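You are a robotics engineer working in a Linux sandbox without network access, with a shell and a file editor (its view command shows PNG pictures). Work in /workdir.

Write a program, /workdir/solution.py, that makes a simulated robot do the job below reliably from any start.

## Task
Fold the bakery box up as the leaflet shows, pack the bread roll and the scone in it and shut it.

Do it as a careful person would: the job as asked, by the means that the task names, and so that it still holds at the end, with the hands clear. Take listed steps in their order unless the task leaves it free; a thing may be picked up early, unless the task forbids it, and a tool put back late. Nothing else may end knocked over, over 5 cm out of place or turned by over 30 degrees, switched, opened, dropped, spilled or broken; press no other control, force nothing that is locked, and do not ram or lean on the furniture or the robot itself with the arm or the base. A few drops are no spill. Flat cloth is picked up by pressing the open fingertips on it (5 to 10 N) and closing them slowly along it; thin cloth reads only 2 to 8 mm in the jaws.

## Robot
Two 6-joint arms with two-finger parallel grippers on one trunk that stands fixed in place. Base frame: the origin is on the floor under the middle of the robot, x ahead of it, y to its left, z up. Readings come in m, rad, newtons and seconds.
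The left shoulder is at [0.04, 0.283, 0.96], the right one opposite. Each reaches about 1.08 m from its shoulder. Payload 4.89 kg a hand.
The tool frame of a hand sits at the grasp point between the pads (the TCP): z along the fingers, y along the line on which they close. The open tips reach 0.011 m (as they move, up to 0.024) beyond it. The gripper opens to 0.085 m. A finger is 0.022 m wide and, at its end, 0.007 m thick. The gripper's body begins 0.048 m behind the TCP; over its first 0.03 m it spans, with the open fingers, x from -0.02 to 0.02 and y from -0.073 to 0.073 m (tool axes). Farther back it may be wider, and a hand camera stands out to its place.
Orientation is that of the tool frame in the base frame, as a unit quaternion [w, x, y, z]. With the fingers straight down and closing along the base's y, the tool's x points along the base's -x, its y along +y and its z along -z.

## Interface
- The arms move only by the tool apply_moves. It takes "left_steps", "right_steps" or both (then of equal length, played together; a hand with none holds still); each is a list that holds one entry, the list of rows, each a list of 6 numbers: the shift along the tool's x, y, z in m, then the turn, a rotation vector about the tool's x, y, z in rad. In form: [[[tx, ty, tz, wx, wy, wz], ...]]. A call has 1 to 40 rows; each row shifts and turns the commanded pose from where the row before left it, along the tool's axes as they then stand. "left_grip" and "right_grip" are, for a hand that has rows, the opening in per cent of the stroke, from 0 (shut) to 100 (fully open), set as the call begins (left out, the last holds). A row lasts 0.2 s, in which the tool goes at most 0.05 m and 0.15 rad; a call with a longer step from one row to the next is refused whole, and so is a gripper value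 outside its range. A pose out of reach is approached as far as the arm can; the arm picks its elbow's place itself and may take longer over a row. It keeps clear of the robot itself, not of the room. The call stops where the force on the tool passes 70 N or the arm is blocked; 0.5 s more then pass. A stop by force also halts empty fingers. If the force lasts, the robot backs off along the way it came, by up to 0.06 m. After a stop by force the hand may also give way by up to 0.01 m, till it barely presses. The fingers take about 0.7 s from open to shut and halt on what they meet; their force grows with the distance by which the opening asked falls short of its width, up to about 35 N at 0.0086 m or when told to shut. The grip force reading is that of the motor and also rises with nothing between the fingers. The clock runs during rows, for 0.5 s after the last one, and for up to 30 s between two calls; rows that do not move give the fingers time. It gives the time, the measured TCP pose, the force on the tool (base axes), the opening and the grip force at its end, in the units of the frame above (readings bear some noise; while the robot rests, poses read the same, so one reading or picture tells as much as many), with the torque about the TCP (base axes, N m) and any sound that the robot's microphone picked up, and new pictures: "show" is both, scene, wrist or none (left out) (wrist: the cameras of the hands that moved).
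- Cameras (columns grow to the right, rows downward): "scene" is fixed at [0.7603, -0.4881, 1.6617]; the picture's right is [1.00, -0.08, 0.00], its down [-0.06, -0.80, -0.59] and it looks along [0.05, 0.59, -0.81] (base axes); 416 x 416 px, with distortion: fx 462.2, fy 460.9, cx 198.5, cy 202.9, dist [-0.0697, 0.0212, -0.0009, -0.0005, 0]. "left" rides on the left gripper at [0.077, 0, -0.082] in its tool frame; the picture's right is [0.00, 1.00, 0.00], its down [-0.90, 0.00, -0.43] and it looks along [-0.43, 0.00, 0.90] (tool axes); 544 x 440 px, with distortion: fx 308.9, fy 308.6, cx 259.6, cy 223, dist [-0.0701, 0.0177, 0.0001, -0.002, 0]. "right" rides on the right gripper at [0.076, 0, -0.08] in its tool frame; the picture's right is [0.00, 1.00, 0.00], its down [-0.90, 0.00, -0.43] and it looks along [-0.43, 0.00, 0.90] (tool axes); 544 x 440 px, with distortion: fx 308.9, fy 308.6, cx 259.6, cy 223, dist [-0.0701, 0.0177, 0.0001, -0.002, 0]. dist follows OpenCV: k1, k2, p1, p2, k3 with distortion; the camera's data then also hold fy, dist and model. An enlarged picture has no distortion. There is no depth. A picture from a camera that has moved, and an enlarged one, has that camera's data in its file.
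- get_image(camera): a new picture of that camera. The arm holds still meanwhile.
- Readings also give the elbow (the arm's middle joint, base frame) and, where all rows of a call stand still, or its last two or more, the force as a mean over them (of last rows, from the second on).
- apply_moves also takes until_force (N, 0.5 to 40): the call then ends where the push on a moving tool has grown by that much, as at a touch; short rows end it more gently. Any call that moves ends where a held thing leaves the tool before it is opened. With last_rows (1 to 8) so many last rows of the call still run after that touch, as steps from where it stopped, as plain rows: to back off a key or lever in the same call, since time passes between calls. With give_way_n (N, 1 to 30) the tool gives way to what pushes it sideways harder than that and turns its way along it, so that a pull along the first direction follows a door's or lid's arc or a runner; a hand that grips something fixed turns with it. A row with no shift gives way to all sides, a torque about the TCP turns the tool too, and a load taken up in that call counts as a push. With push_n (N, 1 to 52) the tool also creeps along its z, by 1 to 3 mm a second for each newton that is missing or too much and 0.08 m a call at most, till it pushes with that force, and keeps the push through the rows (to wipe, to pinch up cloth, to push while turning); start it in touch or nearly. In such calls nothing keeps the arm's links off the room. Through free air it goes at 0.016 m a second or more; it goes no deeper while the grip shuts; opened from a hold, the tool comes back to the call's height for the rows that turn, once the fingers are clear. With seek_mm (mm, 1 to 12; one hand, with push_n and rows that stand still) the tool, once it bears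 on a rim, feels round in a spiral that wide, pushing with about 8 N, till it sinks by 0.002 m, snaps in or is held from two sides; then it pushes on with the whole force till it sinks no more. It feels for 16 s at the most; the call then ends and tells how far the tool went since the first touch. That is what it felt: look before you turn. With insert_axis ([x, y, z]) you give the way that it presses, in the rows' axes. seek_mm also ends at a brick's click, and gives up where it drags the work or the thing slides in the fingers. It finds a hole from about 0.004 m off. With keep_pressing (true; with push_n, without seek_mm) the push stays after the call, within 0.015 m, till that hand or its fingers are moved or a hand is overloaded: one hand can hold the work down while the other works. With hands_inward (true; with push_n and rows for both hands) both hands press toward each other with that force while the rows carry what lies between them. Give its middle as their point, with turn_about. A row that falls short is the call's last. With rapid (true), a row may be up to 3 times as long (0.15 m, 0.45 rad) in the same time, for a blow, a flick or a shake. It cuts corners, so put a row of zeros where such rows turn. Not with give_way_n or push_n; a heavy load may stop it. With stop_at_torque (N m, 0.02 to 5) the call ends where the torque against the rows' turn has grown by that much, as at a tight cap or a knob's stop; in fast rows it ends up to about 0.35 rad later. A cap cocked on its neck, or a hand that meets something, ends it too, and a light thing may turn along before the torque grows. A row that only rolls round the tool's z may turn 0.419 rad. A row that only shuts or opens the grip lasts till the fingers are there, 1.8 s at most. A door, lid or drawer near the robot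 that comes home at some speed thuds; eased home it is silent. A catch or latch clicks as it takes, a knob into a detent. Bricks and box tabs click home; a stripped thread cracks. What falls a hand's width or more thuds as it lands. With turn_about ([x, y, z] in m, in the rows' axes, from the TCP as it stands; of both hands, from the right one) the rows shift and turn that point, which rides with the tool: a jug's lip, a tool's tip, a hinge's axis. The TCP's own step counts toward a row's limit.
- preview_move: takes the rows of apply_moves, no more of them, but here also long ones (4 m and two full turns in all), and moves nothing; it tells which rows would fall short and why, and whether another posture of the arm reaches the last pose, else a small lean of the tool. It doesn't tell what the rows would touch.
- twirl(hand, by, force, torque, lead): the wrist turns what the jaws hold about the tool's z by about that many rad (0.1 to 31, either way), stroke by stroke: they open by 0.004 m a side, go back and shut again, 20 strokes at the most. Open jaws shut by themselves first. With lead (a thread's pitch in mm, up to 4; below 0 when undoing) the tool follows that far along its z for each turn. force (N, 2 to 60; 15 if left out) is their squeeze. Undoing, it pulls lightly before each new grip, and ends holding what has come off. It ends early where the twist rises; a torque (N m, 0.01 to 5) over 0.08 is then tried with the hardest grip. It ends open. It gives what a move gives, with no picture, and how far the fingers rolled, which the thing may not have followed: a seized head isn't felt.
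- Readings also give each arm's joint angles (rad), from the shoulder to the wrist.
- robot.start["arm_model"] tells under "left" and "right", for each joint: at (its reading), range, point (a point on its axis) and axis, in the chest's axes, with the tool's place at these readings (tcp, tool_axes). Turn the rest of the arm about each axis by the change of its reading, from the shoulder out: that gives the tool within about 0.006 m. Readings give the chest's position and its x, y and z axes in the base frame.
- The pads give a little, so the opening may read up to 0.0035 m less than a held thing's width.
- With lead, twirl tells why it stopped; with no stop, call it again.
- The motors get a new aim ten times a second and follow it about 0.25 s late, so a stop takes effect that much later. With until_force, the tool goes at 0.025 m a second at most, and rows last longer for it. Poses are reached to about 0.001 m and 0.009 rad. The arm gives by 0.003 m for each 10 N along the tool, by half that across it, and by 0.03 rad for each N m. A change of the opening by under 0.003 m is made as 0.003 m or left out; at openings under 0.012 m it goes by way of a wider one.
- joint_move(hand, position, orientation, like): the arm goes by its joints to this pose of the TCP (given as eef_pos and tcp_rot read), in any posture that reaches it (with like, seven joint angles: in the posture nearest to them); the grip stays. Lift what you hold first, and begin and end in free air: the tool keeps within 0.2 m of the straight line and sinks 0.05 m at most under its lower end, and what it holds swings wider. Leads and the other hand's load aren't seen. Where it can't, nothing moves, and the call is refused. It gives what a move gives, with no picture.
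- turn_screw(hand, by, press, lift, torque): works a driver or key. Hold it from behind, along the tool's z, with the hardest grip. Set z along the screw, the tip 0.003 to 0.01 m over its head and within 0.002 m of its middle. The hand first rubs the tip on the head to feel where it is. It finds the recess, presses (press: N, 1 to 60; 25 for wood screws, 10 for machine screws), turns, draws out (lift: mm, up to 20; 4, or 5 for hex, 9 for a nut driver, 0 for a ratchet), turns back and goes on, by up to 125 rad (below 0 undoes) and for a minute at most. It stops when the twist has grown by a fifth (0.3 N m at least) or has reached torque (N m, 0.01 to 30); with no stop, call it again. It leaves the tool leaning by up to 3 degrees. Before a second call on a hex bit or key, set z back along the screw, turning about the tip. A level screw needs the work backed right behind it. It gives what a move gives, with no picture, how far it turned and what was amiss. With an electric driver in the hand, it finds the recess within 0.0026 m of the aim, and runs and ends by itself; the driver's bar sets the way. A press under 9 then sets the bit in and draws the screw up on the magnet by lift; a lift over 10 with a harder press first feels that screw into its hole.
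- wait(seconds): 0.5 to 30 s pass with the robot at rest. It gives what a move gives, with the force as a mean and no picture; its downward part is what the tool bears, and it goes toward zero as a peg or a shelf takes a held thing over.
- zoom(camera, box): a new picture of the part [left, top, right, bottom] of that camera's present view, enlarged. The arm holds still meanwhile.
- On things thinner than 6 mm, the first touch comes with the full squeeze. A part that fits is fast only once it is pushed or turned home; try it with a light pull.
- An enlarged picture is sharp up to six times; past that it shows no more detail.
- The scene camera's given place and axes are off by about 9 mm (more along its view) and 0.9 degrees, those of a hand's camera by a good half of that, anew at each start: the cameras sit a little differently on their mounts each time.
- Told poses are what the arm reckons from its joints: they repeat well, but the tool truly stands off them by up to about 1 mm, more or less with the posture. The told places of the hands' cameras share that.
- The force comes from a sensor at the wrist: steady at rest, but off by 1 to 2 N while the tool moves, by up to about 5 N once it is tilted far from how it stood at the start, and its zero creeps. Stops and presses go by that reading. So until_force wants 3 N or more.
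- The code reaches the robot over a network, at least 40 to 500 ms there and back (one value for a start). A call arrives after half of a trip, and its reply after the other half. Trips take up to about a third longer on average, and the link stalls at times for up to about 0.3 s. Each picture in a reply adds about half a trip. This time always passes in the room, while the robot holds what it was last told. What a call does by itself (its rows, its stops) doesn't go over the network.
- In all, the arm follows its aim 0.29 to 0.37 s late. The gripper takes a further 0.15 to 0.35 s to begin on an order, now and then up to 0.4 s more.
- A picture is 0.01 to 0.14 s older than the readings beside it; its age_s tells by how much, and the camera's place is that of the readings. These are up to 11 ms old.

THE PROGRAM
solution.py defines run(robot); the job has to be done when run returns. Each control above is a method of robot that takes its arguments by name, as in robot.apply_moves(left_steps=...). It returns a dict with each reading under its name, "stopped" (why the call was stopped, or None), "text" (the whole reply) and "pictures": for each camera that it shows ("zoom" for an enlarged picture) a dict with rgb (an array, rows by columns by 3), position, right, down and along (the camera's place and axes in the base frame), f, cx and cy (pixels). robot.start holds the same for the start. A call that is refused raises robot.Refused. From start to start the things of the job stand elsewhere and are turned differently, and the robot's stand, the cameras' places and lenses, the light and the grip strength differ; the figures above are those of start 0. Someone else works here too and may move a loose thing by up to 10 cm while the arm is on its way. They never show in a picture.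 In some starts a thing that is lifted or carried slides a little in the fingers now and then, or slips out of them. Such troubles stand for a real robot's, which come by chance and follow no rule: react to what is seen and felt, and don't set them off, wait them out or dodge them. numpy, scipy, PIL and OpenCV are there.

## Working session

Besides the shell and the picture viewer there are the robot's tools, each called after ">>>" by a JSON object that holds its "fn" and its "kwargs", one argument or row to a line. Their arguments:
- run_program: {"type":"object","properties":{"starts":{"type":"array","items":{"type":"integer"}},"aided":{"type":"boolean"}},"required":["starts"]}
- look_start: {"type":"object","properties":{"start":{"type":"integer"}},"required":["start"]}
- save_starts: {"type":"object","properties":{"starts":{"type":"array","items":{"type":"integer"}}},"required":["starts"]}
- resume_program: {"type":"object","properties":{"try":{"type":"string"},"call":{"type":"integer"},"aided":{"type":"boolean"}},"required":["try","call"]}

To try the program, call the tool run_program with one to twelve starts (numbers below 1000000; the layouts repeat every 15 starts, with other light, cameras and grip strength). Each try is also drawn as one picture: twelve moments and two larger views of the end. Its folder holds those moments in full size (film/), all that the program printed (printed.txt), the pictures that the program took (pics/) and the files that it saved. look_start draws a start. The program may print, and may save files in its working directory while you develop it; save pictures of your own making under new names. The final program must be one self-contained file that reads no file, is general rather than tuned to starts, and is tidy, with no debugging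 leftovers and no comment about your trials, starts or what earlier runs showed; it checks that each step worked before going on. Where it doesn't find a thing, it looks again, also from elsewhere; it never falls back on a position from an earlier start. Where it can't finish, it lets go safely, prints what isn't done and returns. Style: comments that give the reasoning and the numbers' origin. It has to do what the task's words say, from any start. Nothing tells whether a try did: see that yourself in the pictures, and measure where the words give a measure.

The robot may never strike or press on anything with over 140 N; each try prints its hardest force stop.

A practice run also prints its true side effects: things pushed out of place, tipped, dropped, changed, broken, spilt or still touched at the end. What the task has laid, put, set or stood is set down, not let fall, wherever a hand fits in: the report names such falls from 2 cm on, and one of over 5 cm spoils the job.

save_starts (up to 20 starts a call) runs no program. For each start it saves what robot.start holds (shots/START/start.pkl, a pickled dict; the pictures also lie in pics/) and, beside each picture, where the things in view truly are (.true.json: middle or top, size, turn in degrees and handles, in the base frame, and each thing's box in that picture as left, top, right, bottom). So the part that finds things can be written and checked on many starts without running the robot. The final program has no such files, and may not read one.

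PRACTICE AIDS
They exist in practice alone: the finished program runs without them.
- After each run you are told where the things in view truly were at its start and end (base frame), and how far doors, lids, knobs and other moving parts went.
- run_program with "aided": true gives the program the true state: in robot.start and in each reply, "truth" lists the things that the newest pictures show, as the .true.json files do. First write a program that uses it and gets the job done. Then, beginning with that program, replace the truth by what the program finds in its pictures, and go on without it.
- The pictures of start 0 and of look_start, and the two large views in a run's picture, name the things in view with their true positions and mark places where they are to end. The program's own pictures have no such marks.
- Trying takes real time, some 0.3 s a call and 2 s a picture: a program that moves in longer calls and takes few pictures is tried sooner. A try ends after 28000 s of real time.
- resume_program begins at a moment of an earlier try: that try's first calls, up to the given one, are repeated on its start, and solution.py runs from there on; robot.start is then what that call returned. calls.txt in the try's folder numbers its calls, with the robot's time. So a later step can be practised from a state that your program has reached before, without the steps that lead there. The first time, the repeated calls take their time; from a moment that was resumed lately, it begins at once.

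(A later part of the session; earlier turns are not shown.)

>>> {"fn": "run_program", "kwargs": {
  "starts": [135,136,137,138,139,140,141,142,144,145,146,149],
  "aided": true
}}

```text
start 135: the program ran to its end; ended at 1094 s after 424 calls; force stops 0; side effects: none; picture: runs/054_start135/film.png
truly, at the start (base frame, m): bakery box middle [0.77, 0.078, 0.741], turned -53.0 degrees; bread roll middle [1.024, -0.138, 0.768], turned 108.0 degrees; bakery box inside top [0.773, 0.08, 0.742], turned -53.0 degrees; scone middle [0.994, -0.047, 0.768], turned 108.0 degrees; bakery box left inner wall middle [0.67, 0.21, 0.741], turned to -0.0 degrees (shut 90.0, open 0.0); bakery box left wall top middle [0.687, 0.187, 0.741], turned to -0.0 degrees (shut 90.0, open 0.0); bakery box left back ear middle [0.77, 0.204, 0.741], turned to 0.0 degrees (shut 90.0, open 0.0); bakery box left lid wing middle [0.839, 0.246, 0.741], turned to 0.0 degrees (shut 90.0, open 0.0); bakery box left outer wall middle [0.705, 0.164, 0.741], turned to -0.0 degrees (shut 90.0, open 0.0); bakery box leaflet middle [0.99, 0.43, 0.873], turned -53.0 degrees; bakery box left front ear middle [0.648, 0.112, 0.741], turned to -0.0 degrees (shut 90.0, open 0.0); bakery box back wall middle [0.832, 0.125, 0.741], turned to -0.0 degrees (shut 90.0, open 0.0); bakery box lid middle [0.893, 0.171, 0.741], turned to -0.0 degrees (shut 90.0, open 0.0); bakery box right front ear middle [0.77, -0.048, 0.741], turned to -0.0 degrees (shut 90.0, open 0.0); bakery box tuck flap middle [0.952, 0.216, 0.741], turned to -0.0 degrees (shut 90.0, open 0.0); bakery box front wall middle [0.708, 0.031, 0.741], turned to 0.0 degrees (shut 90.0, open 0.0)
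truly, at the end (base frame, m): bakery box left wall top middle [0.619, 0.19, 0.795], turned to 89.9 degrees (shut 90.0, open 0.0); bakery box left outer wall middle [0.618, 0.192, 0.768], turned to 89.5 degrees (shut 90.0, open 0.0); bakery box right front ear middle [0.659, 0.035, 0.767], turned to 89.4 degrees (shut 90.0, open 0.0); bakery box left inner wall middle [0.62, 0.188, 0.769], turned to 89.3 degrees (shut 90.0, open 0.0); bakery box left lid wing middle [0.622, 0.183, 0.773], turned to 94.1 degrees (shut 90.0, open 0.0); bakery box right wall top middle [0.686, 0.047, 0.795], turned to 91.2 degrees (shut 90.0, open 0.0); bakery box right outer wall middle [0.687, 0.045, 0.768], turned to 89.5 degrees (shut 90.0, open 0.0); bakery box right lid wing middle [0.682, 0.054, 0.773], turned to 92.8 degrees (shut 90.0, open 0.0); bakery box right inner wall middle [0.685, 0.05, 0.769], turned to 88.0 degrees (shut 90.0, open 0.0); bakery box front wall middle [0.606, 0.097, 0.768], turned to 89.1 degrees (shut 90.0, open 0.0); bakery box tuck flap middle [0.608, 0.098, 0.767], turned to 88.8 degrees (shut 90.0, open 0.0); bakery box lid middle [0.652, 0.119, 0.793], turned to 90.7 degrees (shut 90.0, open 0.0); bakery box back wall middle [0.698, 0.14, 0.768], turned to 91.3 degrees (shut 90.0, open 0.0)
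truly, parts that move: bakery box left inner wall turns from 90 (shut) to 0 (open) degrees: -0 at the start, -0 to 105.7 on the way, 89.3 at the end; bakery box left wall top turns from 90 (shut) to 0 (open) degrees: -0 at the start, -0 to 102.8 on the way, 89.9 at the end; bakery box left back ear turns from 90 (shut) to 0 (open) degrees: 0 at the start, -22.8 to 148.9 on the way, 89.5 at the end; bakery box left lid wing turns from 90 (shut) to 0 (open) degrees: 0 at the start, 0 to 160 on the way, 94.1 at the end; bakery box left outer wall turns from 90 (shut) to 0 (open) degrees: -0 at the start, -0 to 90.4 on the way, 89.5 at the end; bakery box left front ear turns from 90 (shut) to 0 (open) degrees: -0 at the start, -19.9 to 153.6 on the way, 89.4 at the end; bakery box back wall turns from 90 (shut) to 0 (open) degrees: -0 at the start, -0.5 to 147.2 on the way, 91.3 at the end; bakery box lid turns from 90 (shut) to 0 (open) degrees: -0 at the start, -36 to 90.7 on the way, 90.7 at the end
ALL DONE t=1094 B91 F89 flap89 lid91 lw94 rw93

start 136: the program ran to its end; ended at 1038 s after 421 calls; force stops 0; side effects: none; picture: runs/054_start136/film.png
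truly, at the start (base frame, m): bakery box middle [0.695, 0.02, 0.741], turned -72.0 degrees; bread roll middle [0.788, -0.329, 0.768], turned 14.0 degrees; bakery box inside top [0.698, 0.021, 0.742], turned -72.0 degrees; scone middle [0.881, -0.305, 0.768], turned 14.0 degrees; bakery box left front ear middle [0.591, 0.091, 0.741], turned to -0.0 degrees (shut 90.0, open 0.0); bakery box left outer wall middle [0.661, 0.122, 0.741], turned to -0.0 degrees (shut 90.0, open 0.0); bakery box front wall middle [0.621, -0.005, 0.741], turned to 0.0 degrees (shut 90.0, open 0.0); bakery box left wall top middle [0.651, 0.15, 0.741], turned to -0.0 degrees (shut 90.0, open 0.0); bakery box left inner wall middle [0.642, 0.177, 0.741], turned to -0.0 degrees (shut 90.0, open 0.0); cooling board middle [0.834, -0.317, 0.745], turned -76.0 degrees; bakery box left back ear middle [0.735, 0.139, 0.741], turned to 0.0 degrees (shut 90.0, open 0.0); bakery box right front ear middle [0.654, -0.1, 0.741], turned to -0.0 degrees (shut 90.0, open 0.0); bakery box right inner wall middle [0.747, -0.138, 0.741], turned to -0.0 degrees (shut 90.0, open 0.0); bakery box back wall middle [0.769, 0.044, 0.741], turned to -0.0 degrees (shut 90.0, open 0.0); bakery box right wall top middle [0.738, -0.111, 0.741], turned to -0.0 degrees (shut 90.0, open 0.0); bakery box right outer wall middle [0.729, -0.083, 0.741], turned to -0.0 degrees (shut 90.0, open 0.0)
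truly, at the end (base frame, m): bakery box middle [0.627, 0.009, 0.741], turned -89.0 degrees; bread roll middle [0.645, 0.039, 0.76], turned 15.0 degrees; bakery box inside top [0.631, 0.009, 0.742], turned -89.0 degrees; scone middle [0.641, -0.022, 0.76], turned 35.0 degrees; bakery box left wall top middle [0.626, 0.088, 0.795], turned to 90.1 degrees (shut 90.0, open 0.0); bakery box right wall top middle [0.628, -0.07, 0.795], turned to 90.9 degrees (shut 90.0, open 0.0); bakery box right front ear middle [0.599, -0.07, 0.767], turned to 89.4 degrees (shut 90.0, open 0.0); bakery box left front ear middle [0.597, 0.087, 0.767], turned to 89.4 degrees (shut 90.0, open 0.0); bakery box left outer wall middle [0.626, 0.09, 0.768], turned to 89.5 degrees (shut 90.0, open 0.0); bakery box right outer wall middle [0.628, -0.072, 0.768], turned to 89.5 degrees (shut 90.0, open 0.0); bakery box left inner wall middle [0.626, 0.085, 0.769], turned to 89.2 degrees (shut 90.0, open 0.0); bakery box right inner wall middle [0.628, -0.067, 0.769], turned to 88.3 degrees (shut 90.0, open 0.0); bakery box left lid wing middle [0.625, 0.081, 0.773], turned to 92.3 degrees (shut 90.0, open 0.0); bakery box right lid wing middle [0.627, -0.063, 0.773], turned to 92.5 degrees (shut 90.0, open 0.0); cooling board middle [0.834, -0.317, 0.745], turned -76.0 degrees; bakery box lid middle [0.627, 0.009, 0.793], turned to 91.0 degrees (shut 90.0, open 0.0)
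truly, parts that move: bakery box left front ear turns from 90 (shut) to 0 (open) degrees: -0 at the start, -17.5 to 155.8 on the way, 89.4 at the end; bakery box left outer wall turns from 90 (shut) to 0 (open) degrees: -0 at the start, -0 to 90.4 on the way, 89.5 at the end; bakery box front wall turns from 90 (shut) to 0 (open) degrees: 0 at the start, 0 to 145.4 on the way, 89.1 at the end; bakery box left wall top turns from 90 (shut) to 0 (open) degrees: -0 at the start, -0 to 102.4 on the way, 90.1 at the end; bakery box left inner wall turns from 90 (shut) to 0 (open) degrees: -0 at the start, -0 to 105 on the way, 89.2 at the end; bakery box left back ear turns from 90 (shut) to 0 (open) degrees: 0 at the start, -22.5 to 148.8 on the way, 89.5 at the end; bakery box right front ear turns from 90 (shut) to 0 (open) degrees: -0 at the start, -17.5 to 157.4 on the way, 89.4 at the end; bakery box right inner wall turns from 90 (shut) to 0 (open) degrees: -0 at the start, -0 to 105.2 on the way, 88.3 at the end
ALL DONE t=1038 B91 F89 flap89 lid91 lw92 rw92

start 137: the program ran to its end; ended at 986 s after 404 calls; force stops 0; side effects: none; picture: runs/054_start137/film.png
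truly, at the start (base frame, m): bakery box middle [0.682, -0.011, 0.741], turned -67.0 degrees; bread roll middle [0.763, -0.317, 0.768], turned -79.0 degrees; bakery box inside top [0.686, -0.009, 0.742], turned -67.0 degrees; scone middle [0.782, -0.411, 0.768], turned -79.0 degrees; bakery box left inner wall middle [0.618, 0.143, 0.741], turned to -0.0 degrees (shut 90.0, open 0.0); bakery box left wall top middle [0.629, 0.116, 0.741], turned to -0.0 degrees (shut 90.0, open 0.0); bakery box left outer wall middle [0.64, 0.089, 0.741], turned to -0.0 degrees (shut 90.0, open 0.0); bakery box left front ear middle [0.573, 0.053, 0.741], turned to -0.0 degrees (shut 90.0, open 0.0); bakery box left back ear middle [0.714, 0.112, 0.741], turned to 0.0 degrees (shut 90.0, open 0.0); cooling board middle [0.772, -0.364, 0.745], turned -169.0 degrees; bakery box front wall middle [0.61, -0.04, 0.741], turned to 0.0 degrees (shut 90.0, open 0.0); bakery box left lid wing middle [0.791, 0.135, 0.741], turned to 0.0 degrees (shut 90.0, open 0.0); bakery box right front ear middle [0.65, -0.133, 0.741], turned to -0.0 degrees (shut 90.0, open 0.0); bakery box back wall middle [0.754, 0.019, 0.741], turned to -0.0 degrees (shut 90.0, open 0.0); bakery box right inner wall middle [0.745, -0.164, 0.741], turned to -0.0 degrees (shut 90.0, open 0.0); bakery box right wall top middle [0.735, -0.137, 0.741], turned to -0.0 degrees (shut 90.0, open 0.0)
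truly, at the end (base frame, m): bakery box middle [0.643, -0.045, 0.741], turned -91.0 degrees; bread roll middle [0.655, -0.011, 0.76], turned -71.0 degrees; bakery box inside top [0.647, -0.045, 0.742], turned -91.0 degrees; scone middle [0.642, -0.068, 0.76], turned -69.0 degrees; cooling board middle [0.772, -0.364, 0.745], turned -169.0 degrees; bakery box right wall top middle [0.642, -0.124, 0.795], turned to 90.9 degrees (shut 90.0, open 0.0); bakery box left wall top middle [0.644, 0.033, 0.795], turned to 89.6 degrees (shut 90.0, open 0.0); bakery box right front ear middle [0.612, -0.124, 0.767], turned to 89.4 degrees (shut 90.0, open 0.0); bakery box left front ear middle [0.615, 0.034, 0.767], turned to 89.4 degrees (shut 90.0, open 0.0); bakery box right outer wall middle [0.641, -0.126, 0.768], turned to 89.5 degrees (shut 90.0, open 0.0); bakery box left outer wall middle [0.644, 0.036, 0.768], turned to 89.5 degrees (shut 90.0, open 0.0); bakery box right inner wall middle [0.642, -0.121, 0.769], turned to 88.3 degrees (shut 90.0, open 0.0); bakery box right lid wing middle [0.641, -0.116, 0.773], turned to 94.0 degrees (shut 90.0, open 0.0); bakery box left inner wall middle [0.644, 0.031, 0.769], turned to 89.7 degrees (shut 90.0, open 0.0); bakery box left lid wing middle [0.643, 0.026, 0.773], turned to 92.5 degrees (shut 90.0, open 0.0); bakery box lid middle [0.643, -0.045, 0.793], turned to 90.8 degrees (shut 90.0, open 0.0)
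truly, parts that move: bakery box left inner wall turns from 90 (shut) to 0 (open) degrees: -0 at the start, -0 to 105.5 on the way, 89.7 at the end; bakery box left wall top turns from 90 (shut) to 0 (open) degrees: -0 at the start, -0 to 95.5 on the way, 89.6 at the end; bakery box left outer wall turns from 90 (shut) to 0 (open) degrees: -0 at the start, -0 to 90.4 on the way, 89.5 at the end; bakery box left front ear turns from 90 (shut) to 0 (open) degrees: -0 at the start, -18 to 152.9 on the way, 89.4 at the end; bakery box left back ear turns from 90 (shut) to 0 (open) degrees: 0 at the start, -13.2 to 147.1 on the way, 89.5 at the end; bakery box front wall turns from 90 (shut) to 0 (open) degrees: 0 at the start, -0.3 to 145.3 on the way, 89.1 at the end; bakery box left lid wing turns from 90 (shut) to 0 (open) degrees: 0 at the start, 0 to 158 on the way, 92.5 at the end; bakery box right front ear turns from 90 (shut) to 0 (open) degrees: -0 at the start, -18 to 153.8 on the way, 89.4 at the end
ALL DONE t=986 B91 F89 flap89 lid91 lw92 rw94

start 138: the program ran to its end; ended at 1016 s after 411 calls; force stops 0; side effects: none; picture: runs/054_start138/film.png
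truly, at the start (base frame, m): bakery box middle [0.724, -0.034, 0.741], turned -98.0 degrees; bread roll middle [0.803, -0.273, 0.768], turned -51.0 degrees; bakery box inside top [0.728, -0.035, 0.742], turned -98.0 degrees; scone middle [0.863, -0.347, 0.768], turned -51.0 degrees; bakery box left inner wall middle [0.747, 0.13, 0.741], turned to -0.0 degrees (shut 90.0, open 0.0); bakery box left wall top middle [0.743, 0.102, 0.741], turned to -0.0 degrees (shut 90.0, open 0.0); bakery box left front ear middle [0.662, 0.076, 0.741], turned to -0.0 degrees (shut 90.0, open 0.0); bakery box left outer wall middle [0.739, 0.073, 0.741], turned to -0.0 degrees (shut 90.0, open 0.0); bakery box left back ear middle [0.814, 0.055, 0.741], turned to 0.0 degrees (shut 90.0, open 0.0); bakery box front wall middle [0.647, -0.023, 0.741], turned to 0.0 degrees (shut 90.0, open 0.0); bakery box back wall middle [0.802, -0.045, 0.741], turned to -0.0 degrees (shut 90.0, open 0.0); bakery box left lid wing middle [0.892, 0.036, 0.741], turned to 0.0 degrees (shut 90.0, open 0.0); bakery box right inner wall middle [0.702, -0.198, 0.741], turned to -0.0 degrees (shut 90.0, open 0.0); bakery box right front ear middle [0.635, -0.123, 0.741], turned to -0.0 degrees (shut 90.0, open 0.0); bakery box lid middle [0.878, -0.055, 0.741], turned to -0.0 degrees (shut 90.0, open 0.0); bakery box right outer wall middle [0.709, -0.141, 0.741], turned to -0.0 degrees (shut 90.0, open 0.0)
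truly, at the end (base frame, m): bakery box middle [0.631, -0.001, 0.741], turned -91.0 degrees; bread roll middle [0.653, 0.028, 0.76], turned -58.0 degrees; bakery box inside top [0.635, -0.001, 0.742], turned -91.0 degrees; scone middle [0.65, -0.032, 0.76], turned -26.0 degrees; bakery box right wall top middle [0.629, -0.079, 0.795], turned to 92.3 degrees (shut 90.0, open 0.0); bakery box left wall top middle [0.633, 0.078, 0.795], turned to 91.7 degrees (shut 90.0, open 0.0); bakery box left front ear middle [0.604, 0.079, 0.767], turned to 89.4 degrees (shut 90.0, open 0.0); bakery box right outer wall middle [0.629, -0.082, 0.768], turned to 89.5 degrees (shut 90.0, open 0.0); bakery box left outer wall middle [0.633, 0.08, 0.768], turned to 89.5 degrees (shut 90.0, open 0.0); bakery box right lid wing middle [0.629, -0.073, 0.773], turned to 89.5 degrees (shut 90.0, open 0.0); bakery box right inner wall middle [0.629, -0.077, 0.769], turned to 86.9 degrees (shut 90.0, open 0.0); bakery box left inner wall middle [0.633, 0.075, 0.769], turned to 87.5 degrees (shut 90.0, open 0.0); bakery box left lid wing middle [0.633, 0.07, 0.773], turned to 95.3 degrees (shut 90.0, open 0.0); cooling board middle [0.833, -0.31, 0.745], turned -141.0 degrees; bakery box lid middle [0.631, -0.001, 0.793], turned to 91.0 degrees (shut 90.0, open 0.0); bakery box front wall middle [0.58, 0.001, 0.768], turned to 89.3 degrees (shut 90.0, open 0.0)
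truly, parts that move: bakery box left inner wall turns from 90 (shut) to 0 (open) degrees: -0 at the start, -0 to 105.9 on the way, 87.5 at the end; bakery box left wall top turns from 90 (shut) to 0 (open) degrees: -0 at the start, -0 to 101 on the way, 91.7 at the end; bakery box left front ear turns from 90 (shut) to 0 (open) degrees: -0 at the start, -14.3 to 155.3 on the way, 89.4 at the end; bakery box left outer wall turns from 90 (shut) to 0 (open) degrees: -0 at the start, -0 to 90.4 on the way, 89.5 at the end; bakery box left back ear turns from 90 (shut) to 0 (open) degrees: 0 at the start, -18.1 to 148.6 on the way, 89.5 at the end; bakery box front wall turns from 90 (shut) to 0 (open) degrees: 0 at the start, -0.3 to 144.8 on the way, 89.3 at the end; bakery box back wall turns from 90 (shut) to 0 (open) degrees: -0 at the start, -0.5 to 145.6 on the way, 91.2 at the end; bakery box left lid wing turns from 90 (shut) to 0 (open) degrees: 0 at the start, 0 to 162.1 on the way, 95.3 at the end
ALL DONE t=1016 B91 F89 flap88 li88 lid91 lw95 ri87 rw90

start 139: the program ran to its end; ended at 1022 s after 420 calls; force stops 0; side effects: none; picture: runs/054_start139/film.png
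truly, at the start (base frame, m): bakery box middle [0.765, 0.135, 0.741], turned -48.0 degrees; bread roll middle [1.013, -0.089, 0.768], turned 114.0 degrees; bakery box inside top [0.768, 0.137, 0.742], turned -48.0 degrees; scone middle [0.974, -0.001, 0.77], turned 114.0 degrees; bakery box left inner wall middle [0.653, 0.257, 0.741], turned to 0.0 degrees (shut 90.0, open 0.0); bakery box left wall top middle [0.672, 0.236, 0.741], turned to 0.0 degrees (shut 90.0, open 0.0); bakery box left front ear middle [0.641, 0.158, 0.741], turned to -0.0 degrees (shut 90.0, open 0.0); bakery box left outer wall middle [0.692, 0.215, 0.741], turned to -0.0 degrees (shut 90.0, open 0.0); bakery box left back ear middle [0.754, 0.26, 0.741], turned to 0.0 degrees (shut 90.0, open 0.0); bakery box front wall middle [0.707, 0.082, 0.741], turned to -0.0 degrees (shut 90.0, open 0.0); bakery box left lid wing middle [0.818, 0.308, 0.741], turned to -0.0 degrees (shut 90.0, open 0.0); bakery box back wall middle [0.822, 0.187, 0.741], turned to 0.1 degrees (shut 90.0, open 0.0); bakery box lid middle [0.879, 0.239, 0.741], turned to 0.0 degrees (shut 90.0, open 0.0); bakery box right front ear middle [0.776, 0.009, 0.741], turned to -0.0 degrees (shut 90.0, open 0.0); bakery box right outer wall middle [0.837, 0.055, 0.741], turned to 0.0 degrees (shut 90.0, open 0.0); bakery box right back ear middle [0.889, 0.112, 0.741], turned to 0.0 degrees (shut 90.0, open 0.0)
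truly, at the end (base frame, m): bakery box left wall top middle [0.58, 0.29, 0.795], turned to 92.2 degrees (shut 90.0, open 0.0); bakery box right wall top middle [0.64, 0.144, 0.795], turned to 89.0 degrees (shut 90.0, open 0.0); bakery box right front ear middle [0.612, 0.133, 0.767], turned to 89.4 degrees (shut 90.0, open 0.0); bakery box left outer wall middle [0.579, 0.292, 0.768], turned to 89.5 degrees (shut 90.0, open 0.0); bakery box left inner wall middle [0.581, 0.287, 0.769], turned to 87.0 degrees (shut 90.0, open 0.0); bakery box left lid wing middle [0.582, 0.282, 0.773], turned to 92.9 degrees (shut 90.0, open 0.0); bakery box right outer wall middle [0.64, 0.142, 0.768], turned to 89.5 degrees (shut 90.0, open 0.0); bakery box right lid wing middle [0.636, 0.15, 0.773], turned to 93.8 degrees (shut 90.0, open 0.0); bakery box right inner wall middle [0.638, 0.146, 0.769], turned to 90.2 degrees (shut 90.0, open 0.0); bakery box front wall middle [0.562, 0.197, 0.768], turned to 89.1 degrees (shut 90.0, open 0.0); bakery box tuck flap middle [0.564, 0.198, 0.768], turned to 89.1 degrees (shut 90.0, open 0.0); bakery box lid middle [0.61, 0.217, 0.793], turned to 90.5 degrees (shut 90.0, open 0.0); bakery box back wall middle [0.656, 0.236, 0.768], turned to 91.3 degrees (shut 90.0, open 0.0)
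truly, parts that move: bakery box left inner wall turns from 90 (shut) to 0 (open) degrees: 0 at the start, -0.1 to 105.7 on the way, 87 at the end; bakery box left wall top turns from 90 (shut) to 0 (open) degrees: 0 at the start, 0 to 100.9 on the way, 92.2 at the end; bakery box left front ear turns from 90 (shut) to 0 (open) degrees: -0 at the start, -18.2 to 152.8 on the way, 89.4 at the end; bakery box left outer wall turns from 90 (shut) to 0 (open) degrees: -0 at the start, -0 to 90.3 on the way, 89.5 at the end; bakery box left back ear turns from 90 (shut) to 0 (open) degrees: 0 at the start, -21.2 to 148.9 on the way, 89.5 at the end; bakery box front wall turns from 90 (shut) to 0 (open) degrees: -0 at the start, -0.8 to 145.7 on the way, 89.1 at the end; bakery box left lid wing turns from 90 (shut) to 0 (open) degrees: -0 at the start, -0 to 157.9 on the way, 92.9 at the end; bakery box back wall turns from 90 (shut) to 0 (open) degrees: 0.1 at the start, -0.5 to 146.7 on the way, 91.3 at the end
ALL DONE t=1022 B91 F89 flap89 li87 lid90 lw93 rw94

start 140: the program ran to its end; ended at 1041 s after 417 calls; force stops 0; side effects: none; picture: runs/054_start140/film.png
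truly, at the start (base frame, m): bakery box middle [0.674, -0.026, 0.741], turned -5.0 degrees; bread roll middle [0.802, -0.372, 0.768], turned 139.0 degrees; bakery box inside top [0.674, -0.022, 0.742], turned -5.0 degrees; scone middle [0.73, -0.309, 0.768], turned 139.0 degrees; bakery box tuck flap middle [0.694, 0.202, 0.741], turned to -0.0 degrees (shut 90.0, open 0.0); bakery box left lid wing middle [0.596, 0.138, 0.741], turned to 0.0 degrees (shut 90.0, open 0.0); bakery box lid middle [0.687, 0.129, 0.741], turned to -0.0 degrees (shut 90.0, open 0.0); bakery box back wall middle [0.681, 0.052, 0.741], turned to -0.0 degrees (shut 90.0, open 0.0); bakery box left back ear middle [0.581, 0.059, 0.741], turned to 0.0 degrees (shut 90.0, open 0.0); bakery box right lid wing middle [0.78, 0.122, 0.741], turned to 0.0 degrees (shut 90.0, open 0.0); bakery box right back ear middle [0.781, 0.042, 0.741], turned to 0.0 degrees (shut 90.0, open 0.0); bakery box left outer wall middle [0.566, -0.016, 0.741], turned to -0.0 degrees (shut 90.0, open 0.0); bakery box left wall top middle [0.537, -0.014, 0.741], turned to -0.0 degrees (shut 90.0, open 0.0); bakery box left inner wall middle [0.509, -0.011, 0.741], turned to -0.0 degrees (shut 90.0, open 0.0); bakery box right outer wall middle [0.782, -0.035, 0.741], turned to -0.0 degrees (shut 90.0, open 0.0); bakery box right wall top middle [0.811, -0.038, 0.741], turned to -0.0 degrees (shut 90.0, open 0.0)
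truly, at the end (base frame, m): bakery box middle [0.58, 0.039, 0.741], turned -88.0 degrees; bread roll middle [0.585, 0.008, 0.76], turned 163.0 degrees; bakery box inside top [0.584, 0.039, 0.742], turned -88.0 degrees; scone middle [0.598, 0.071, 0.76], turned 128.0 degrees; bakery box left wall top middle [0.578, 0.117, 0.795], turned to 88.9 degrees (shut 90.0, open 0.0); bakery box right wall top middle [0.582, -0.04, 0.795], turned to 88.6 degrees (shut 90.0, open 0.0); bakery box left front ear middle [0.549, 0.116, 0.767], turned to 89.4 degrees (shut 90.0, open 0.0); bakery box right front ear middle [0.553, -0.041, 0.767], turned to 89.4 degrees (shut 90.0, open 0.0); bakery box left outer wall middle [0.578, 0.12, 0.768], turned to 89.5 degrees (shut 90.0, open 0.0); bakery box right outer wall middle [0.582, -0.042, 0.768], turned to 89.5 degrees (shut 90.0, open 0.0); bakery box left inner wall middle [0.578, 0.115, 0.769], turned to 90.3 degrees (shut 90.0, open 0.0); bakery box left lid wing middle [0.577, 0.11, 0.773], turned to 94.1 degrees (shut 90.0, open 0.0); bakery box right inner wall middle [0.582, -0.037, 0.769], turned to 90.6 degrees (shut 90.0, open 0.0); bakery box right lid wing middle [0.581, -0.032, 0.773], turned to 93.8 degrees (shut 90.0, open 0.0); cooling board middle [0.766, -0.34, 0.745], turned 49.0 degrees; bakery box lid middle [0.58, 0.039, 0.793], turned to 91.0 degrees (shut 90.0, open 0.0)
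truly, parts that move: bakery box tuck flap turns from 90 (shut) to 0 (open) degrees: -0 at the start, -0 to 112.6 on the way, 88.5 at the end; bakery box left lid wing turns from 90 (shut) to 0 (open) degrees: 0 at the start, 0 to 160.3 on the way, 94.1 at the end; bakery box lid turns from 90 (shut) to 0 (open) degrees: -0 at the start, -34.7 to 91 on the way, 91 at the end; bakery box back wall turns from 90 (shut) to 0 (open) degrees: -0 at the start, -0.5 to 146.5 on the way, 91.2 at the end; bakery box left back ear turns from 90 (shut) to 0 (open) degrees: 0 at the start, -20.7 to 147.2 on the way, 89.5 at the end; bakery box right lid wing turns from 90 (shut) to 0 (open) degrees: 0 at the start, 0 to 159.6 on the way, 93.8 at the end; bakery box right back ear turns from 90 (shut) to 0 (open) degrees: 0 at the start, -20.7 to 149.5 on the way, 89.5 at the end; bakery box left outer wall turns from 90 (shut) to 0 (open) degrees: -0 at the start, -0 to 90.4 on the way, 89.5 at the end
ALL DONE t=1041 B91 F89 flap88 lid91 lw94 rw94

start 141: the program ran to its end; ended at 1149 s after 453 calls; force stops 0; side effects: none; picture: runs/054_start141/film.png
truly, at the start (base frame, m): bakery box middle [0.688, -0.063, 0.741], turned -89.0 degrees; bread roll middle [0.7, -0.312, 0.769], turned -24.0 degrees; bakery box inside top [0.692, -0.063, 0.742], turned -89.0 degrees; scone middle [0.788, -0.351, 0.769], turned -24.0 degrees; bakery box left front ear middle [0.609, 0.035, 0.741], turned to -0.0 degrees (shut 90.0, open 0.0); bakery box left inner wall middle [0.684, 0.102, 0.741], turned to 0.0 degrees (shut 90.0, open 0.0); bakery box left wall top middle [0.685, 0.074, 0.741], turned to 0.0 degrees (shut 90.0, open 0.0); bakery box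 left outer wall middle [0.686, 0.045, 0.741], turned to -0.0 degrees (shut 90.0, open 0.0); bakery box front wall middle [0.611, -0.065, 0.741], turned to 0.0 degrees (shut 90.0, open 0.0); bakery box left back ear middle [0.762, 0.039, 0.741], turned to 0.0 degrees (shut 90.0, open 0.0); bakery box right inner wall middle [0.692, -0.229, 0.741], turned to -0.1 degrees (shut 90.0, open 0.0); cooling board middle [0.744, -0.331, 0.746], turned -114.0 degrees; bakery box right front ear middle [0.614, -0.166, 0.741], turned to -0.0 degrees (shut 90.0, open 0.0); bakery box back wall middle [0.766, -0.061, 0.741], turned to -0.0 degrees (shut 90.0, open 0.0); bakery box right wall top middle [0.692, -0.201, 0.741], turned to -0.1 degrees (shut 90.0, open 0.0); bakery box right outer wall middle [0.691, -0.171, 0.741], turned to 0.1 degrees (shut 90.0, open 0.0)
truly, at the end (base frame, m): bakery box middle [0.571, -0.023, 0.741], turned -88.0 degrees; bread roll middle [0.699, -0.312, 0.768], turned -24.0 degrees; bakery box inside top [0.575, -0.023, 0.742], turned -88.0 degrees; scone middle [0.787, -0.351, 0.768], turned -24.0 degrees; bakery box tuck flap middle [0.651, -0.021, 0.915], turned to -0.0 degrees (shut 90.0, open 0.0); bakery box lid middle [0.633, -0.021, 0.843], turned to -15.3 degrees (shut 90.0, open 0.0); bakery box right lid wing middle [0.636, -0.114, 0.845], turned to 0.0 degrees (shut 90.0, open 0.0); bakery box left lid wing middle [0.63, 0.071, 0.845], turned to 1.2 degrees (shut 90.0, open 0.0); bakery box left wall top middle [0.568, 0.055, 0.795], turned to 90.5 degrees (shut 90.0, open 0.0); bakery box back wall middle [0.621, -0.022, 0.768], turned to 91.3 degrees (shut 90.0, open 0.0); bakery box right back ear middle [0.602, -0.102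, 0.766], turned to 87.1 degrees (shut 90.0, open 0.0); bakery box left inner wall middle [0.568, 0.052, 0.769], turned to 88.7 degrees (shut 90.0, open 0.0); bakery box left outer wall middle [0.568, 0.058, 0.768], turned to 89.5 degrees (shut 90.0, open 0.0); bakery box front wall middle [0.521, -0.025, 0.768], turned to 91.3 degrees (shut 90.0, open 0.0); bakery box right front ear middle [0.545, -0.102, 0.766], turned to 90.6 degrees (shut 90.0, open 0.0); bakery box right outer wall middle [0.575, -0.131, 0.741], turned to -0.0 degrees (shut 90.0, open 0.0)
truly, parts that move: bakery box left front ear turns from 90 (shut) to 0 (open) degrees: -0 at the start, -16.7 to 152.9 on the way, 89.5 at the end; bakery box left inner wall turns from 90 (shut) to 0 (open) degrees: 0 at the start, -0.2 to 106.3 on the way, 88.7 at the end; bakery box left wall top turns from 90 (shut) to 0 (open) degrees: 0 at the start, 0 to 98.3 on the way, 90.5 at the end; bakery box left outer wall turns from 90 (shut) to 0 (open) degrees: -0 at the start, -0 to 90.5 on the way, 89.5 at the end; bakery box front wall turns from 90 (shut) to 0 (open) degrees: 0 at the start, -0.6 to 145.2 on the way, 91.3 at the end; bakery box left back ear turns from 90 (shut) to 0 (open) degrees: 0 at the start, -13 to 149.1 on the way, 89.5 at the end; bakery box right inner wall turns from 90 (shut) to 0 (open) degrees: -0.1 at the start, -0.1 to -0 on the way, -0 at the end; bakery box right front ear turns from 90 (shut) to 0 (open) degrees: -0 at the start, -16.7 to 154.6 on the way, 90.6 at the end
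again: lock the left side wall call 213 B85 F87 lid-18 | true B83 F87 lid-16 lt87 rbe87
again: lock the left side wall call 261 B91 F89 lid-16 | true B90 F90 lid-16 rbe87
again: lock the left side wall call 308 B93 F91 lid-17 | true B91 F91 lid-15 rbe87
again: lock the left side wall call 355 B93 F91 li87 lid-17 rbe87 | true B91 F91 lid-15 rbe87
again: lock the left side wall call 403 B93 F90 lid-17 | true B91 F91 li88 lid-15 rbe87
LEFT lock the left side wall t=1148 B91 F91 lid-15 rbe87

start 142: the program ran to its end; ended at 1029 s after 410 calls; force stops 0; side effects: none; picture: runs/054_start142/film.png
truly, at the start (base frame, m): bakery box middle [0.755, 0.079, 0.741], turned -86.0 degrees; bread roll middle [0.792, -0.356, 0.768], turned 179.0 degrees; bakery box inside top [0.759, 0.079, 0.742], turned -86.0 degrees; scone middle [0.696, -0.355, 0.768], turned 179.0 degrees; bakery box left front ear middle [0.671, 0.173, 0.741], turned to -0.0 degrees (shut 90.0, open 0.0); bakery box front wall middle [0.677, 0.073, 0.741], turned to 0.0 degrees (shut 90.0, open 0.0); bakery box left outer wall middle [0.746, 0.187, 0.741], turned to -0.0 degrees (shut 90.0, open 0.0); bakery box left wall top middle [0.744, 0.216, 0.741], turned to -0.0 degrees (shut 90.0, open 0.0); bakery box left inner wall middle [0.742, 0.244, 0.741], turned to -0.0 degrees (shut 90.0, open 0.0); bakery box right front ear middle [0.686, -0.027, 0.741], turned to -0.0 degrees (shut 90.0, open 0.0); bakery box left back ear middle [0.823, 0.185, 0.741], turned to 0.0 degrees (shut 90.0, open 0.0); bakery box back wall middle [0.833, 0.085, 0.741], turned to -0.0 degrees (shut 90.0, open 0.0); bakery box right outer wall middle [0.763, -0.029, 0.741], turned to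 -0.0 degrees (shut 90.0, open 0.0); bakery box right wall top middle [0.765, -0.058, 0.741], turned to -0.0 degrees (shut 90.0, open 0.0); bakery box right back ear middle [0.838, -0.015, 0.741], turned to 0.0 degrees (shut 90.0, open 0.0); bakery box right inner wall middle [0.767, -0.086, 0.741], turned to -0.0 degrees (shut 90.0, open 0.0)
truly, at the end (base frame, m): bakery box middle [0.676, 0.026, 0.741], turned -87.0 degrees; cooling board middle [0.744, -0.356, 0.745], turned 89.0 degrees; bakery box left wall top middle [0.672, 0.105, 0.795], turned to 90.4 degrees (shut 90.0, open 0.0); bakery box right wall top middle [0.681, -0.052, 0.795], turned to 90.3 degrees (shut 90.0, open 0.0); bakery box left outer wall middle [0.672, 0.107, 0.768], turned to 89.5 degrees (shut 90.0, open 0.0); bakery box left lid wing middle [0.671, 0.098, 0.774], turned to 90.4 degrees (shut 90.0, open 0.0); bakery box right outer wall middle [0.681, -0.055, 0.768], turned to 89.5 degrees (shut 90.0, open 0.0); bakery box right lid wing middle [0.68, -0.045, 0.774], turned to 92.9 degrees (shut 90.0, open 0.0); bakery box right inner wall middle [0.681, -0.05, 0.769], turned to 88.9 degrees (shut 90.0, open 0.0); bakery box lid middle [0.676, 0.026, 0.794], turned to 90.0 degrees (shut 90.0, open 0.0); bakery box tuck flap middle [0.627, 0.023, 0.769], turned to 89.6 degrees (shut 90.0, open 0.0); bakery box front wall middle [0.625, 0.023, 0.768], turned to 89.1 degrees (shut 90.0, open 0.0); bakery box back wall middle [0.727, 0.029, 0.768], turned to 91.3 degrees (shut 90.0, open 0.0)
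truly, parts that move: bakery box left front ear turns from 90 (shut) to 0 (open) degrees: -0 at the start, -17.5 to 155.8 on the way, 89.4 at the end; bakery box front wall turns from 90 (shut) to 0 (open) degrees: 0 at the start, -0.8 to 145.5 on the way, 89.1 at the end; bakery box left outer wall turns from 90 (shut) to 0 (open) degrees: -0 at the start, -0 to 90.4 on the way, 89.5 at the end; bakery box left wall top turns from 90 (shut) to 0 (open) degrees: -0 at the start, -0.1 to 100.4 on the way, 90.4 at the end; bakery box left inner wall turns from 90 (shut) to 0 (open) degrees: -0 at the start, -0.2 to 104.1 on the way, 88.9 at the end; bakery box right front ear turns from 90 (shut) to 0 (open) degrees: -0 at the start, -17.5 to 149.6 on the way, 89.4 at the end; bakery box left back ear turns from 90 (shut) to 0 (open) degrees: 0 at the start, -20 to 147.6 on the way, 89.5 at the end; bakery box back wall turns from 90 (shut) to 0 (open) degrees: -0 at the start, -0.5 to 146.3 on the way, 91.3 at the end
ALL DONE t=1029 B91 F89 flap90 lid90 lw90 rw93

start 144: the program ran to its end; ended at 1108 s after 438 calls; force stops 0; side effects: none; picture: runs/054_start144/film.png
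truly, at the start (base frame, m): bakery box middle [0.795, -0.09, 0.741], turned -74.0 degrees; bread roll middle [0.902, -0.337, 0.768], turned -68.0 degrees; bakery box inside top [0.799, -0.089, 0.742], turned -74.0 degrees; scone middle [0.937, -0.426, 0.768], turned -68.0 degrees; bakery box left inner wall middle [0.749, 0.069, 0.741], turned to -0.0 degrees (shut 90.0, open 0.0); bakery box left front ear middle [0.694, -0.015, 0.741], turned to -0.0 degrees (shut 90.0, open 0.0); bakery box left wall top middle [0.757, 0.042, 0.741], turned to -0.0 degrees (shut 90.0, open 0.0); bakery box left outer wall middle [0.765, 0.014, 0.741], turned to -0.0 degrees (shut 90.0, open 0.0); bakery box right front ear middle [0.75, -0.208, 0.741], turned to -0.0 degrees (shut 90.0, open 0.0); bakery box left back ear middle [0.84, 0.028, 0.741], turned to 0.0 degrees (shut 90.0, open 0.0); bakery box front wall middle [0.721, -0.112, 0.741], turned to 0.0 degrees (shut 90.0, open 0.0); bakery box right inner wall middle [0.842, -0.249, 0.741], turned to -0.0 degrees (shut 90.0, open 0.0); bakery box right wall top middle [0.834, -0.222, 0.741], turned to -0.0 degrees (shut 90.0, open 0.0); bakery box right outer wall middle [0.826, -0.194, 0.741], turned to -0.0 degrees (shut 90.0, open 0.0)
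truly, at the end (base frame, m): bakery box middle [0.733, -0.055, 0.741], turned -91.0 degrees; bread roll middle [0.749, -0.022, 0.76], turned -80.0 degrees; bakery box inside top [0.737, -0.055, 0.742], turned -91.0 degrees; scone middle [0.716, -0.087, 0.76], turned -41.0 degrees; bakery box right wall top middle [0.732, -0.134, 0.795], turned to 90.5 degrees (shut 90.0, open 0.0); bakery box left wall top middle [0.734, 0.024, 0.795], turned to 90.8 degrees (shut 90.0, open 0.0); bakery box right front ear middle [0.703, -0.133, 0.767], turned to 89.4 degrees (shut 90.0, open 0.0); bakery box left front ear middle [0.705, 0.024, 0.767], turned to 89.4 degrees (shut 90.0, open 0.0); bakery box right outer wall middle [0.732, -0.136, 0.768], turned to 89.5 degrees (shut 90.0, open 0.0); bakery box left outer wall middle [0.734, 0.026, 0.768], turned to 89.5 degrees (shut 90.0, open 0.0); bakery box right inner wall middle [0.732, -0.131, 0.769], turned to 88.8 degrees (shut 90.0, open 0.0); bakery box right lid wing middle [0.732, -0.127, 0.773], turned to 91.4 degrees (shut 90.0, open 0.0); bakery box left inner wall middle [0.734, 0.021, 0.769], turned to 88.4 degrees (shut 90.0, open 0.0); bakery box left lid wing middle [0.734, 0.016, 0.773], turned to 94.2 degrees (shut 90.0, open 0.0); bakery box front wall middle [0.682, -0.054, 0.768], turned to 89.4 degrees (shut 90.0, open 0.0); bakery box tuck flap middle [0.684, -0.054, 0.767], turned to 88.2 degrees (shut 90.0, open 0.0)
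truly, parts that move: bakery box left inner wall turns from 90 (shut) to 0 (open) degrees: -0 at the start, -0.1 to 104.9 on the way, 88.4 at the end; bakery box left front ear turns from 90 (shut) to 0 (open) degrees: -0 at the start, -17.1 to 152.5 on the way, 89.4 at the end; bakery box left wall top turns from 90 (shut) to 0 (open) degrees: -0 at the start, -0 to 100.9 on the way, 90.8 at the end; bakery box left outer wall turns from 90 (shut) to 0 (open) degrees: -0 at the start, -0 to 90.4 on the way, 89.5 at the end; bakery box right front ear turns from 90 (shut) to 0 (open) degrees: -0 at the start, -17.1 to 152.8 on the way, 89.4 at the end; bakery box left back ear turns from 90 (shut) to 0 (open) degrees: 0 at the start, -18.6 to 147.9 on the way, 89.5 at the end; bakery box front wall turns from 90 (shut) to 0 (open) degrees: 0 at the start, -1.3 to 145.3 on the way, 89.4 at the end; bakery box right inner wall turns from 90 (shut) to 0 (open) degrees: -0 at the start, -0 to 100.2 on the way, 88.8 at the end
again: fold the right ears in call 159 B74 F76 lid-20 rfe56 | true B71 F77 lbe86 lid-17 rfe54
again: draw the blank to the table's edge call 223 B90 F90 lid-16 rbe87 | true B88 F88 lid-17
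ALL DONE t=1108 B91 F89 flap88 lid91 lw94 rw91

start 145: the program ran to its end; ended at 1141 s after 495 calls; force stops 0; side effects: none; picture: runs/054_start145/film.png
truly, at the start (base frame, m): bakery box middle [0.539, 0.015, 0.741], turned -83.0 degrees; bread roll middle [0.648, -0.312, 0.768], turned 1.0 degrees; bakery box inside top [0.543, 0.016, 0.742], turned -83.0 degrees; scone middle [0.744, -0.31, 0.768], turned 1.0 degrees; bakery box left lid wing middle [0.684, 0.125, 0.741], turned to 0.0 degrees (shut 90.0, open 0.0); bakery box left back ear middle [0.604, 0.124, 0.741], turned to 0.0 degrees (shut 90.0, open 0.0); cooling board middle [0.696, -0.311, 0.745], turned -89.0 degrees; bakery box left inner wall middle [0.52, 0.18, 0.741], turned to -0.0 degrees (shut 90.0, open 0.0); bakery box left wall top middle [0.524, 0.152, 0.741], turned to -0.0 degrees (shut 90.0, open 0.0); bakery box left outer wall middle [0.527, 0.123, 0.741], turned to -0.0 degrees (shut 90.0, open 0.0); bakery box lid middle [0.693, 0.033, 0.741], turned to -0.0 degrees (shut 90.0, open 0.0); bakery box back wall middle [0.617, 0.024, 0.741], turned to -0.0 degrees (shut 90.0, open 0.0); bakery box tuck flap middle [0.766, 0.042, 0.741], turned to -0.0 degrees (shut 90.0, open 0.0); bakery box right inner wall middle [0.558, -0.149, 0.741], turned to -0.0 degrees (shut 90.0, open 0.0); bakery box left front ear middle [0.452, 0.107, 0.741], turned to -0.0 degrees (shut 90.0, open 0.0); bakery box right wall top middle [0.555, -0.121, 0.741], turned to -0.0 degrees (shut 90.0, open 0.0)
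truly, at the end (base frame, m): bakery box middle [0.478, 0.018, 0.741], turned -90.0 degrees; bread roll middle [0.498, 0.043, 0.76], turned -5.0 degrees; bakery box inside top [0.482, 0.017, 0.742], turned -90.0 degrees; scone middle [0.499, -0.011, 0.76], turned 12.0 degrees; bakery box right wall top middle [0.478, -0.061, 0.795], turned to 91.8 degrees (shut 90.0, open 0.0); bakery box left wall top middle [0.478, 0.096, 0.795], turned to 91.1 degrees (shut 90.0, open 0.0); bakery box right outer wall middle [0.478, -0.064, 0.768], turned to 89.5 degrees (shut 90.0, open 0.0); bakery box left outer wall middle [0.478, 0.099, 0.768], turned to 89.5 degrees (shut 90.0, open 0.0); bakery box right front ear middle [0.449, -0.061, 0.767], turned to 89.4 degrees (shut 90.0, open 0.0); bakery box left front ear middle [0.449, 0.096, 0.767], turned to 89.4 degrees (shut 90.0, open 0.0); bakery box right inner wall middle [0.478, -0.058, 0.769], turned to 87.4 degrees (shut 90.0, open 0.0); bakery box left inner wall middle [0.478, 0.093, 0.769], turned to 88.2 degrees (shut 90.0, open 0.0); bakery box right lid wing middle [0.477, -0.054, 0.773], turned to 93.5 degrees (shut 90.0, open 0.0); bakery box left lid wing middle [0.477, 0.089, 0.773], turned to 93.5 degrees (shut 90.0, open 0.0); cooling board middle [0.696, -0.311, 0.745], turned -89.0 degrees; bakery box lid middle [0.478, 0.018, 0.793], turned to 90.9 degrees (shut 90.0, open 0.0)
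truly, parts that move: bakery box left lid wing turns from 90 (shut) to 0 (open) degrees: 0 at the start, 0 to 159.1 on the way, 93.5 at the end; bakery box left back ear turns from 90 (shut) to 0 (open) degrees: 0 at the start, -18.8 to 149.9 on the way, 89.5 at the end; bakery box left inner wall turns from 90 (shut) to 0 (open) degrees: -0 at the start, -0.1 to 105.6 on the way, 88.2 at the end; bakery box left wall top turns from 90 (shut) to 0 (open) degrees: -0 at the start, -0 to 102.2 on the way, 91.1 at the end; bakery box left outer wall turns from 90 (shut) to 0 (open) degrees: -0 at the start, -0 to 90.4 on the way, 89.5 at the end; bakery box lid turns from 90 (shut) to 0 (open) degrees: -0 at the start, -34.7 to 90.9 on the way, 90.9 at the end; bakery box back wall turns from 90 (shut) to 0 (open) degrees: -0 at the start, -0.5 to 145.9 on the way, 91.4 at the end; bakery box tuck flap turns from 90 (shut) to 0 (open) degrees: -0 at the start, -0 to 122.9 on the way, 88.7 at the end
again: pack the other pastry call 329 B90 F90 lid-15 | true B90 F89 lid-16 ri87
again: pack the other pastry call 365 B90 F90 lid-15 | true B90 F89 lid-16 ri87
ALL DONE t=1141 B91 F89 flap89 lid91 lw94 ri87 rw94

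start 146: the program ran to its end; ended at 1152 s after 443 calls; force stops 0; side effects: none; picture: runs/054_start146/film.png
truly, at the start (base frame, m): bakery box middle [0.594, -0.034, 0.741], turned -137.0 degrees; bread roll middle [0.596, -0.325, 0.768], turned -38.0 degrees; bakery box inside top [0.597, -0.036, 0.742], turned -137.0 degrees; scone middle [0.672, -0.384, 0.768], turned -38.0 degrees; bakery box front wall middle [0.541, 0.024, 0.741], turned to 0.0 degrees (shut 90.0, open 0.0); cooling board middle [0.634, -0.355, 0.745], turned -128.0 degrees; bakery box left front ear middle [0.616, 0.091, 0.741], turned to -0.0 degrees (shut 90.0, open 0.0); bakery box right inner wall middle [0.472, -0.146, 0.741], turned to -0.0 degrees (shut 90.0, open 0.0); bakery box left outer wall middle [0.673, 0.04, 0.741], turned to -0.0 degrees (shut 90.0, open 0.0); bakery box right front ear middle [0.468, -0.045, 0.741], turned to -0.0 degrees (shut 90.0, open 0.0); bakery box left wall top middle [0.695, 0.059, 0.741], turned to -0.0 degrees (shut 90.0, open 0.0); bakery box right outer wall middle [0.514, -0.107, 0.741], turned to -0.0 degrees (shut 90.0, open 0.0); bakery box right wall top middle [0.493, -0.127, 0.741], turned to -0.0 degrees (shut 90.0, open 0.0); bakery box back wall middle [0.647, -0.091, 0.741], turned to -0.0 degrees (shut 90.0, open 0.0); bakery box right back ear middle [0.572, -0.158, 0.741], turned to 0.0 degrees (shut 90.0, open 0.0); bakery box left inner wall middle [0.716, 0.079, 0.741], turned to -0.0 degrees (shut 90.0, open 0.0)
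truly, at the end (base frame, m): bakery box middle [0.486, -0.002, 0.741], turned -91.0 degrees; bread roll middle [0.507, 0.027, 0.76], turned -40.0 degrees; bakery box inside top [0.49, -0.002, 0.742], turned -91.0 degrees; scone middle [0.502, -0.032, 0.76], turned -12.0 degrees; cooling board middle [0.634, -0.354, 0.745], turned -128.0 degrees; bakery box right wall top middle [0.484, -0.081, 0.795], turned to 89.0 degrees (shut 90.0, open 0.0); bakery box left wall top middle [0.487, 0.076, 0.795], turned to 90.9 degrees (shut 90.0, open 0.0); bakery box right outer wall middle [0.484, -0.083, 0.768], turned to 89.5 degrees (shut 90.0, open 0.0); bakery box left front ear middle [0.457, 0.077, 0.767], turned to 89.4 degrees (shut 90.0, open 0.0); bakery box left outer wall middle [0.487, 0.079, 0.768], turned to 89.5 degrees (shut 90.0, open 0.0); bakery box right front ear middle [0.455, -0.081, 0.767], turned to 89.4 degrees (shut 90.0, open 0.0); bakery box right inner wall middle [0.485, -0.078, 0.769], turned to 90.2 degrees (shut 90.0, open 0.0); bakery box right lid wing middle [0.484, -0.074, 0.773], turned to 91.2 degrees (shut 90.0, open 0.0); bakery box left inner wall middle [0.487, 0.074, 0.769], turned to 88.3 degrees (shut 90.0, open 0.0); bakery box left lid wing middle [0.486, 0.069, 0.773], turned to 94.6 degrees (shut 90.0, open 0.0); bakery box lid middle [0.486, -0.002, 0.793], turned to 91.1 degrees (shut 90.0, open 0.0)
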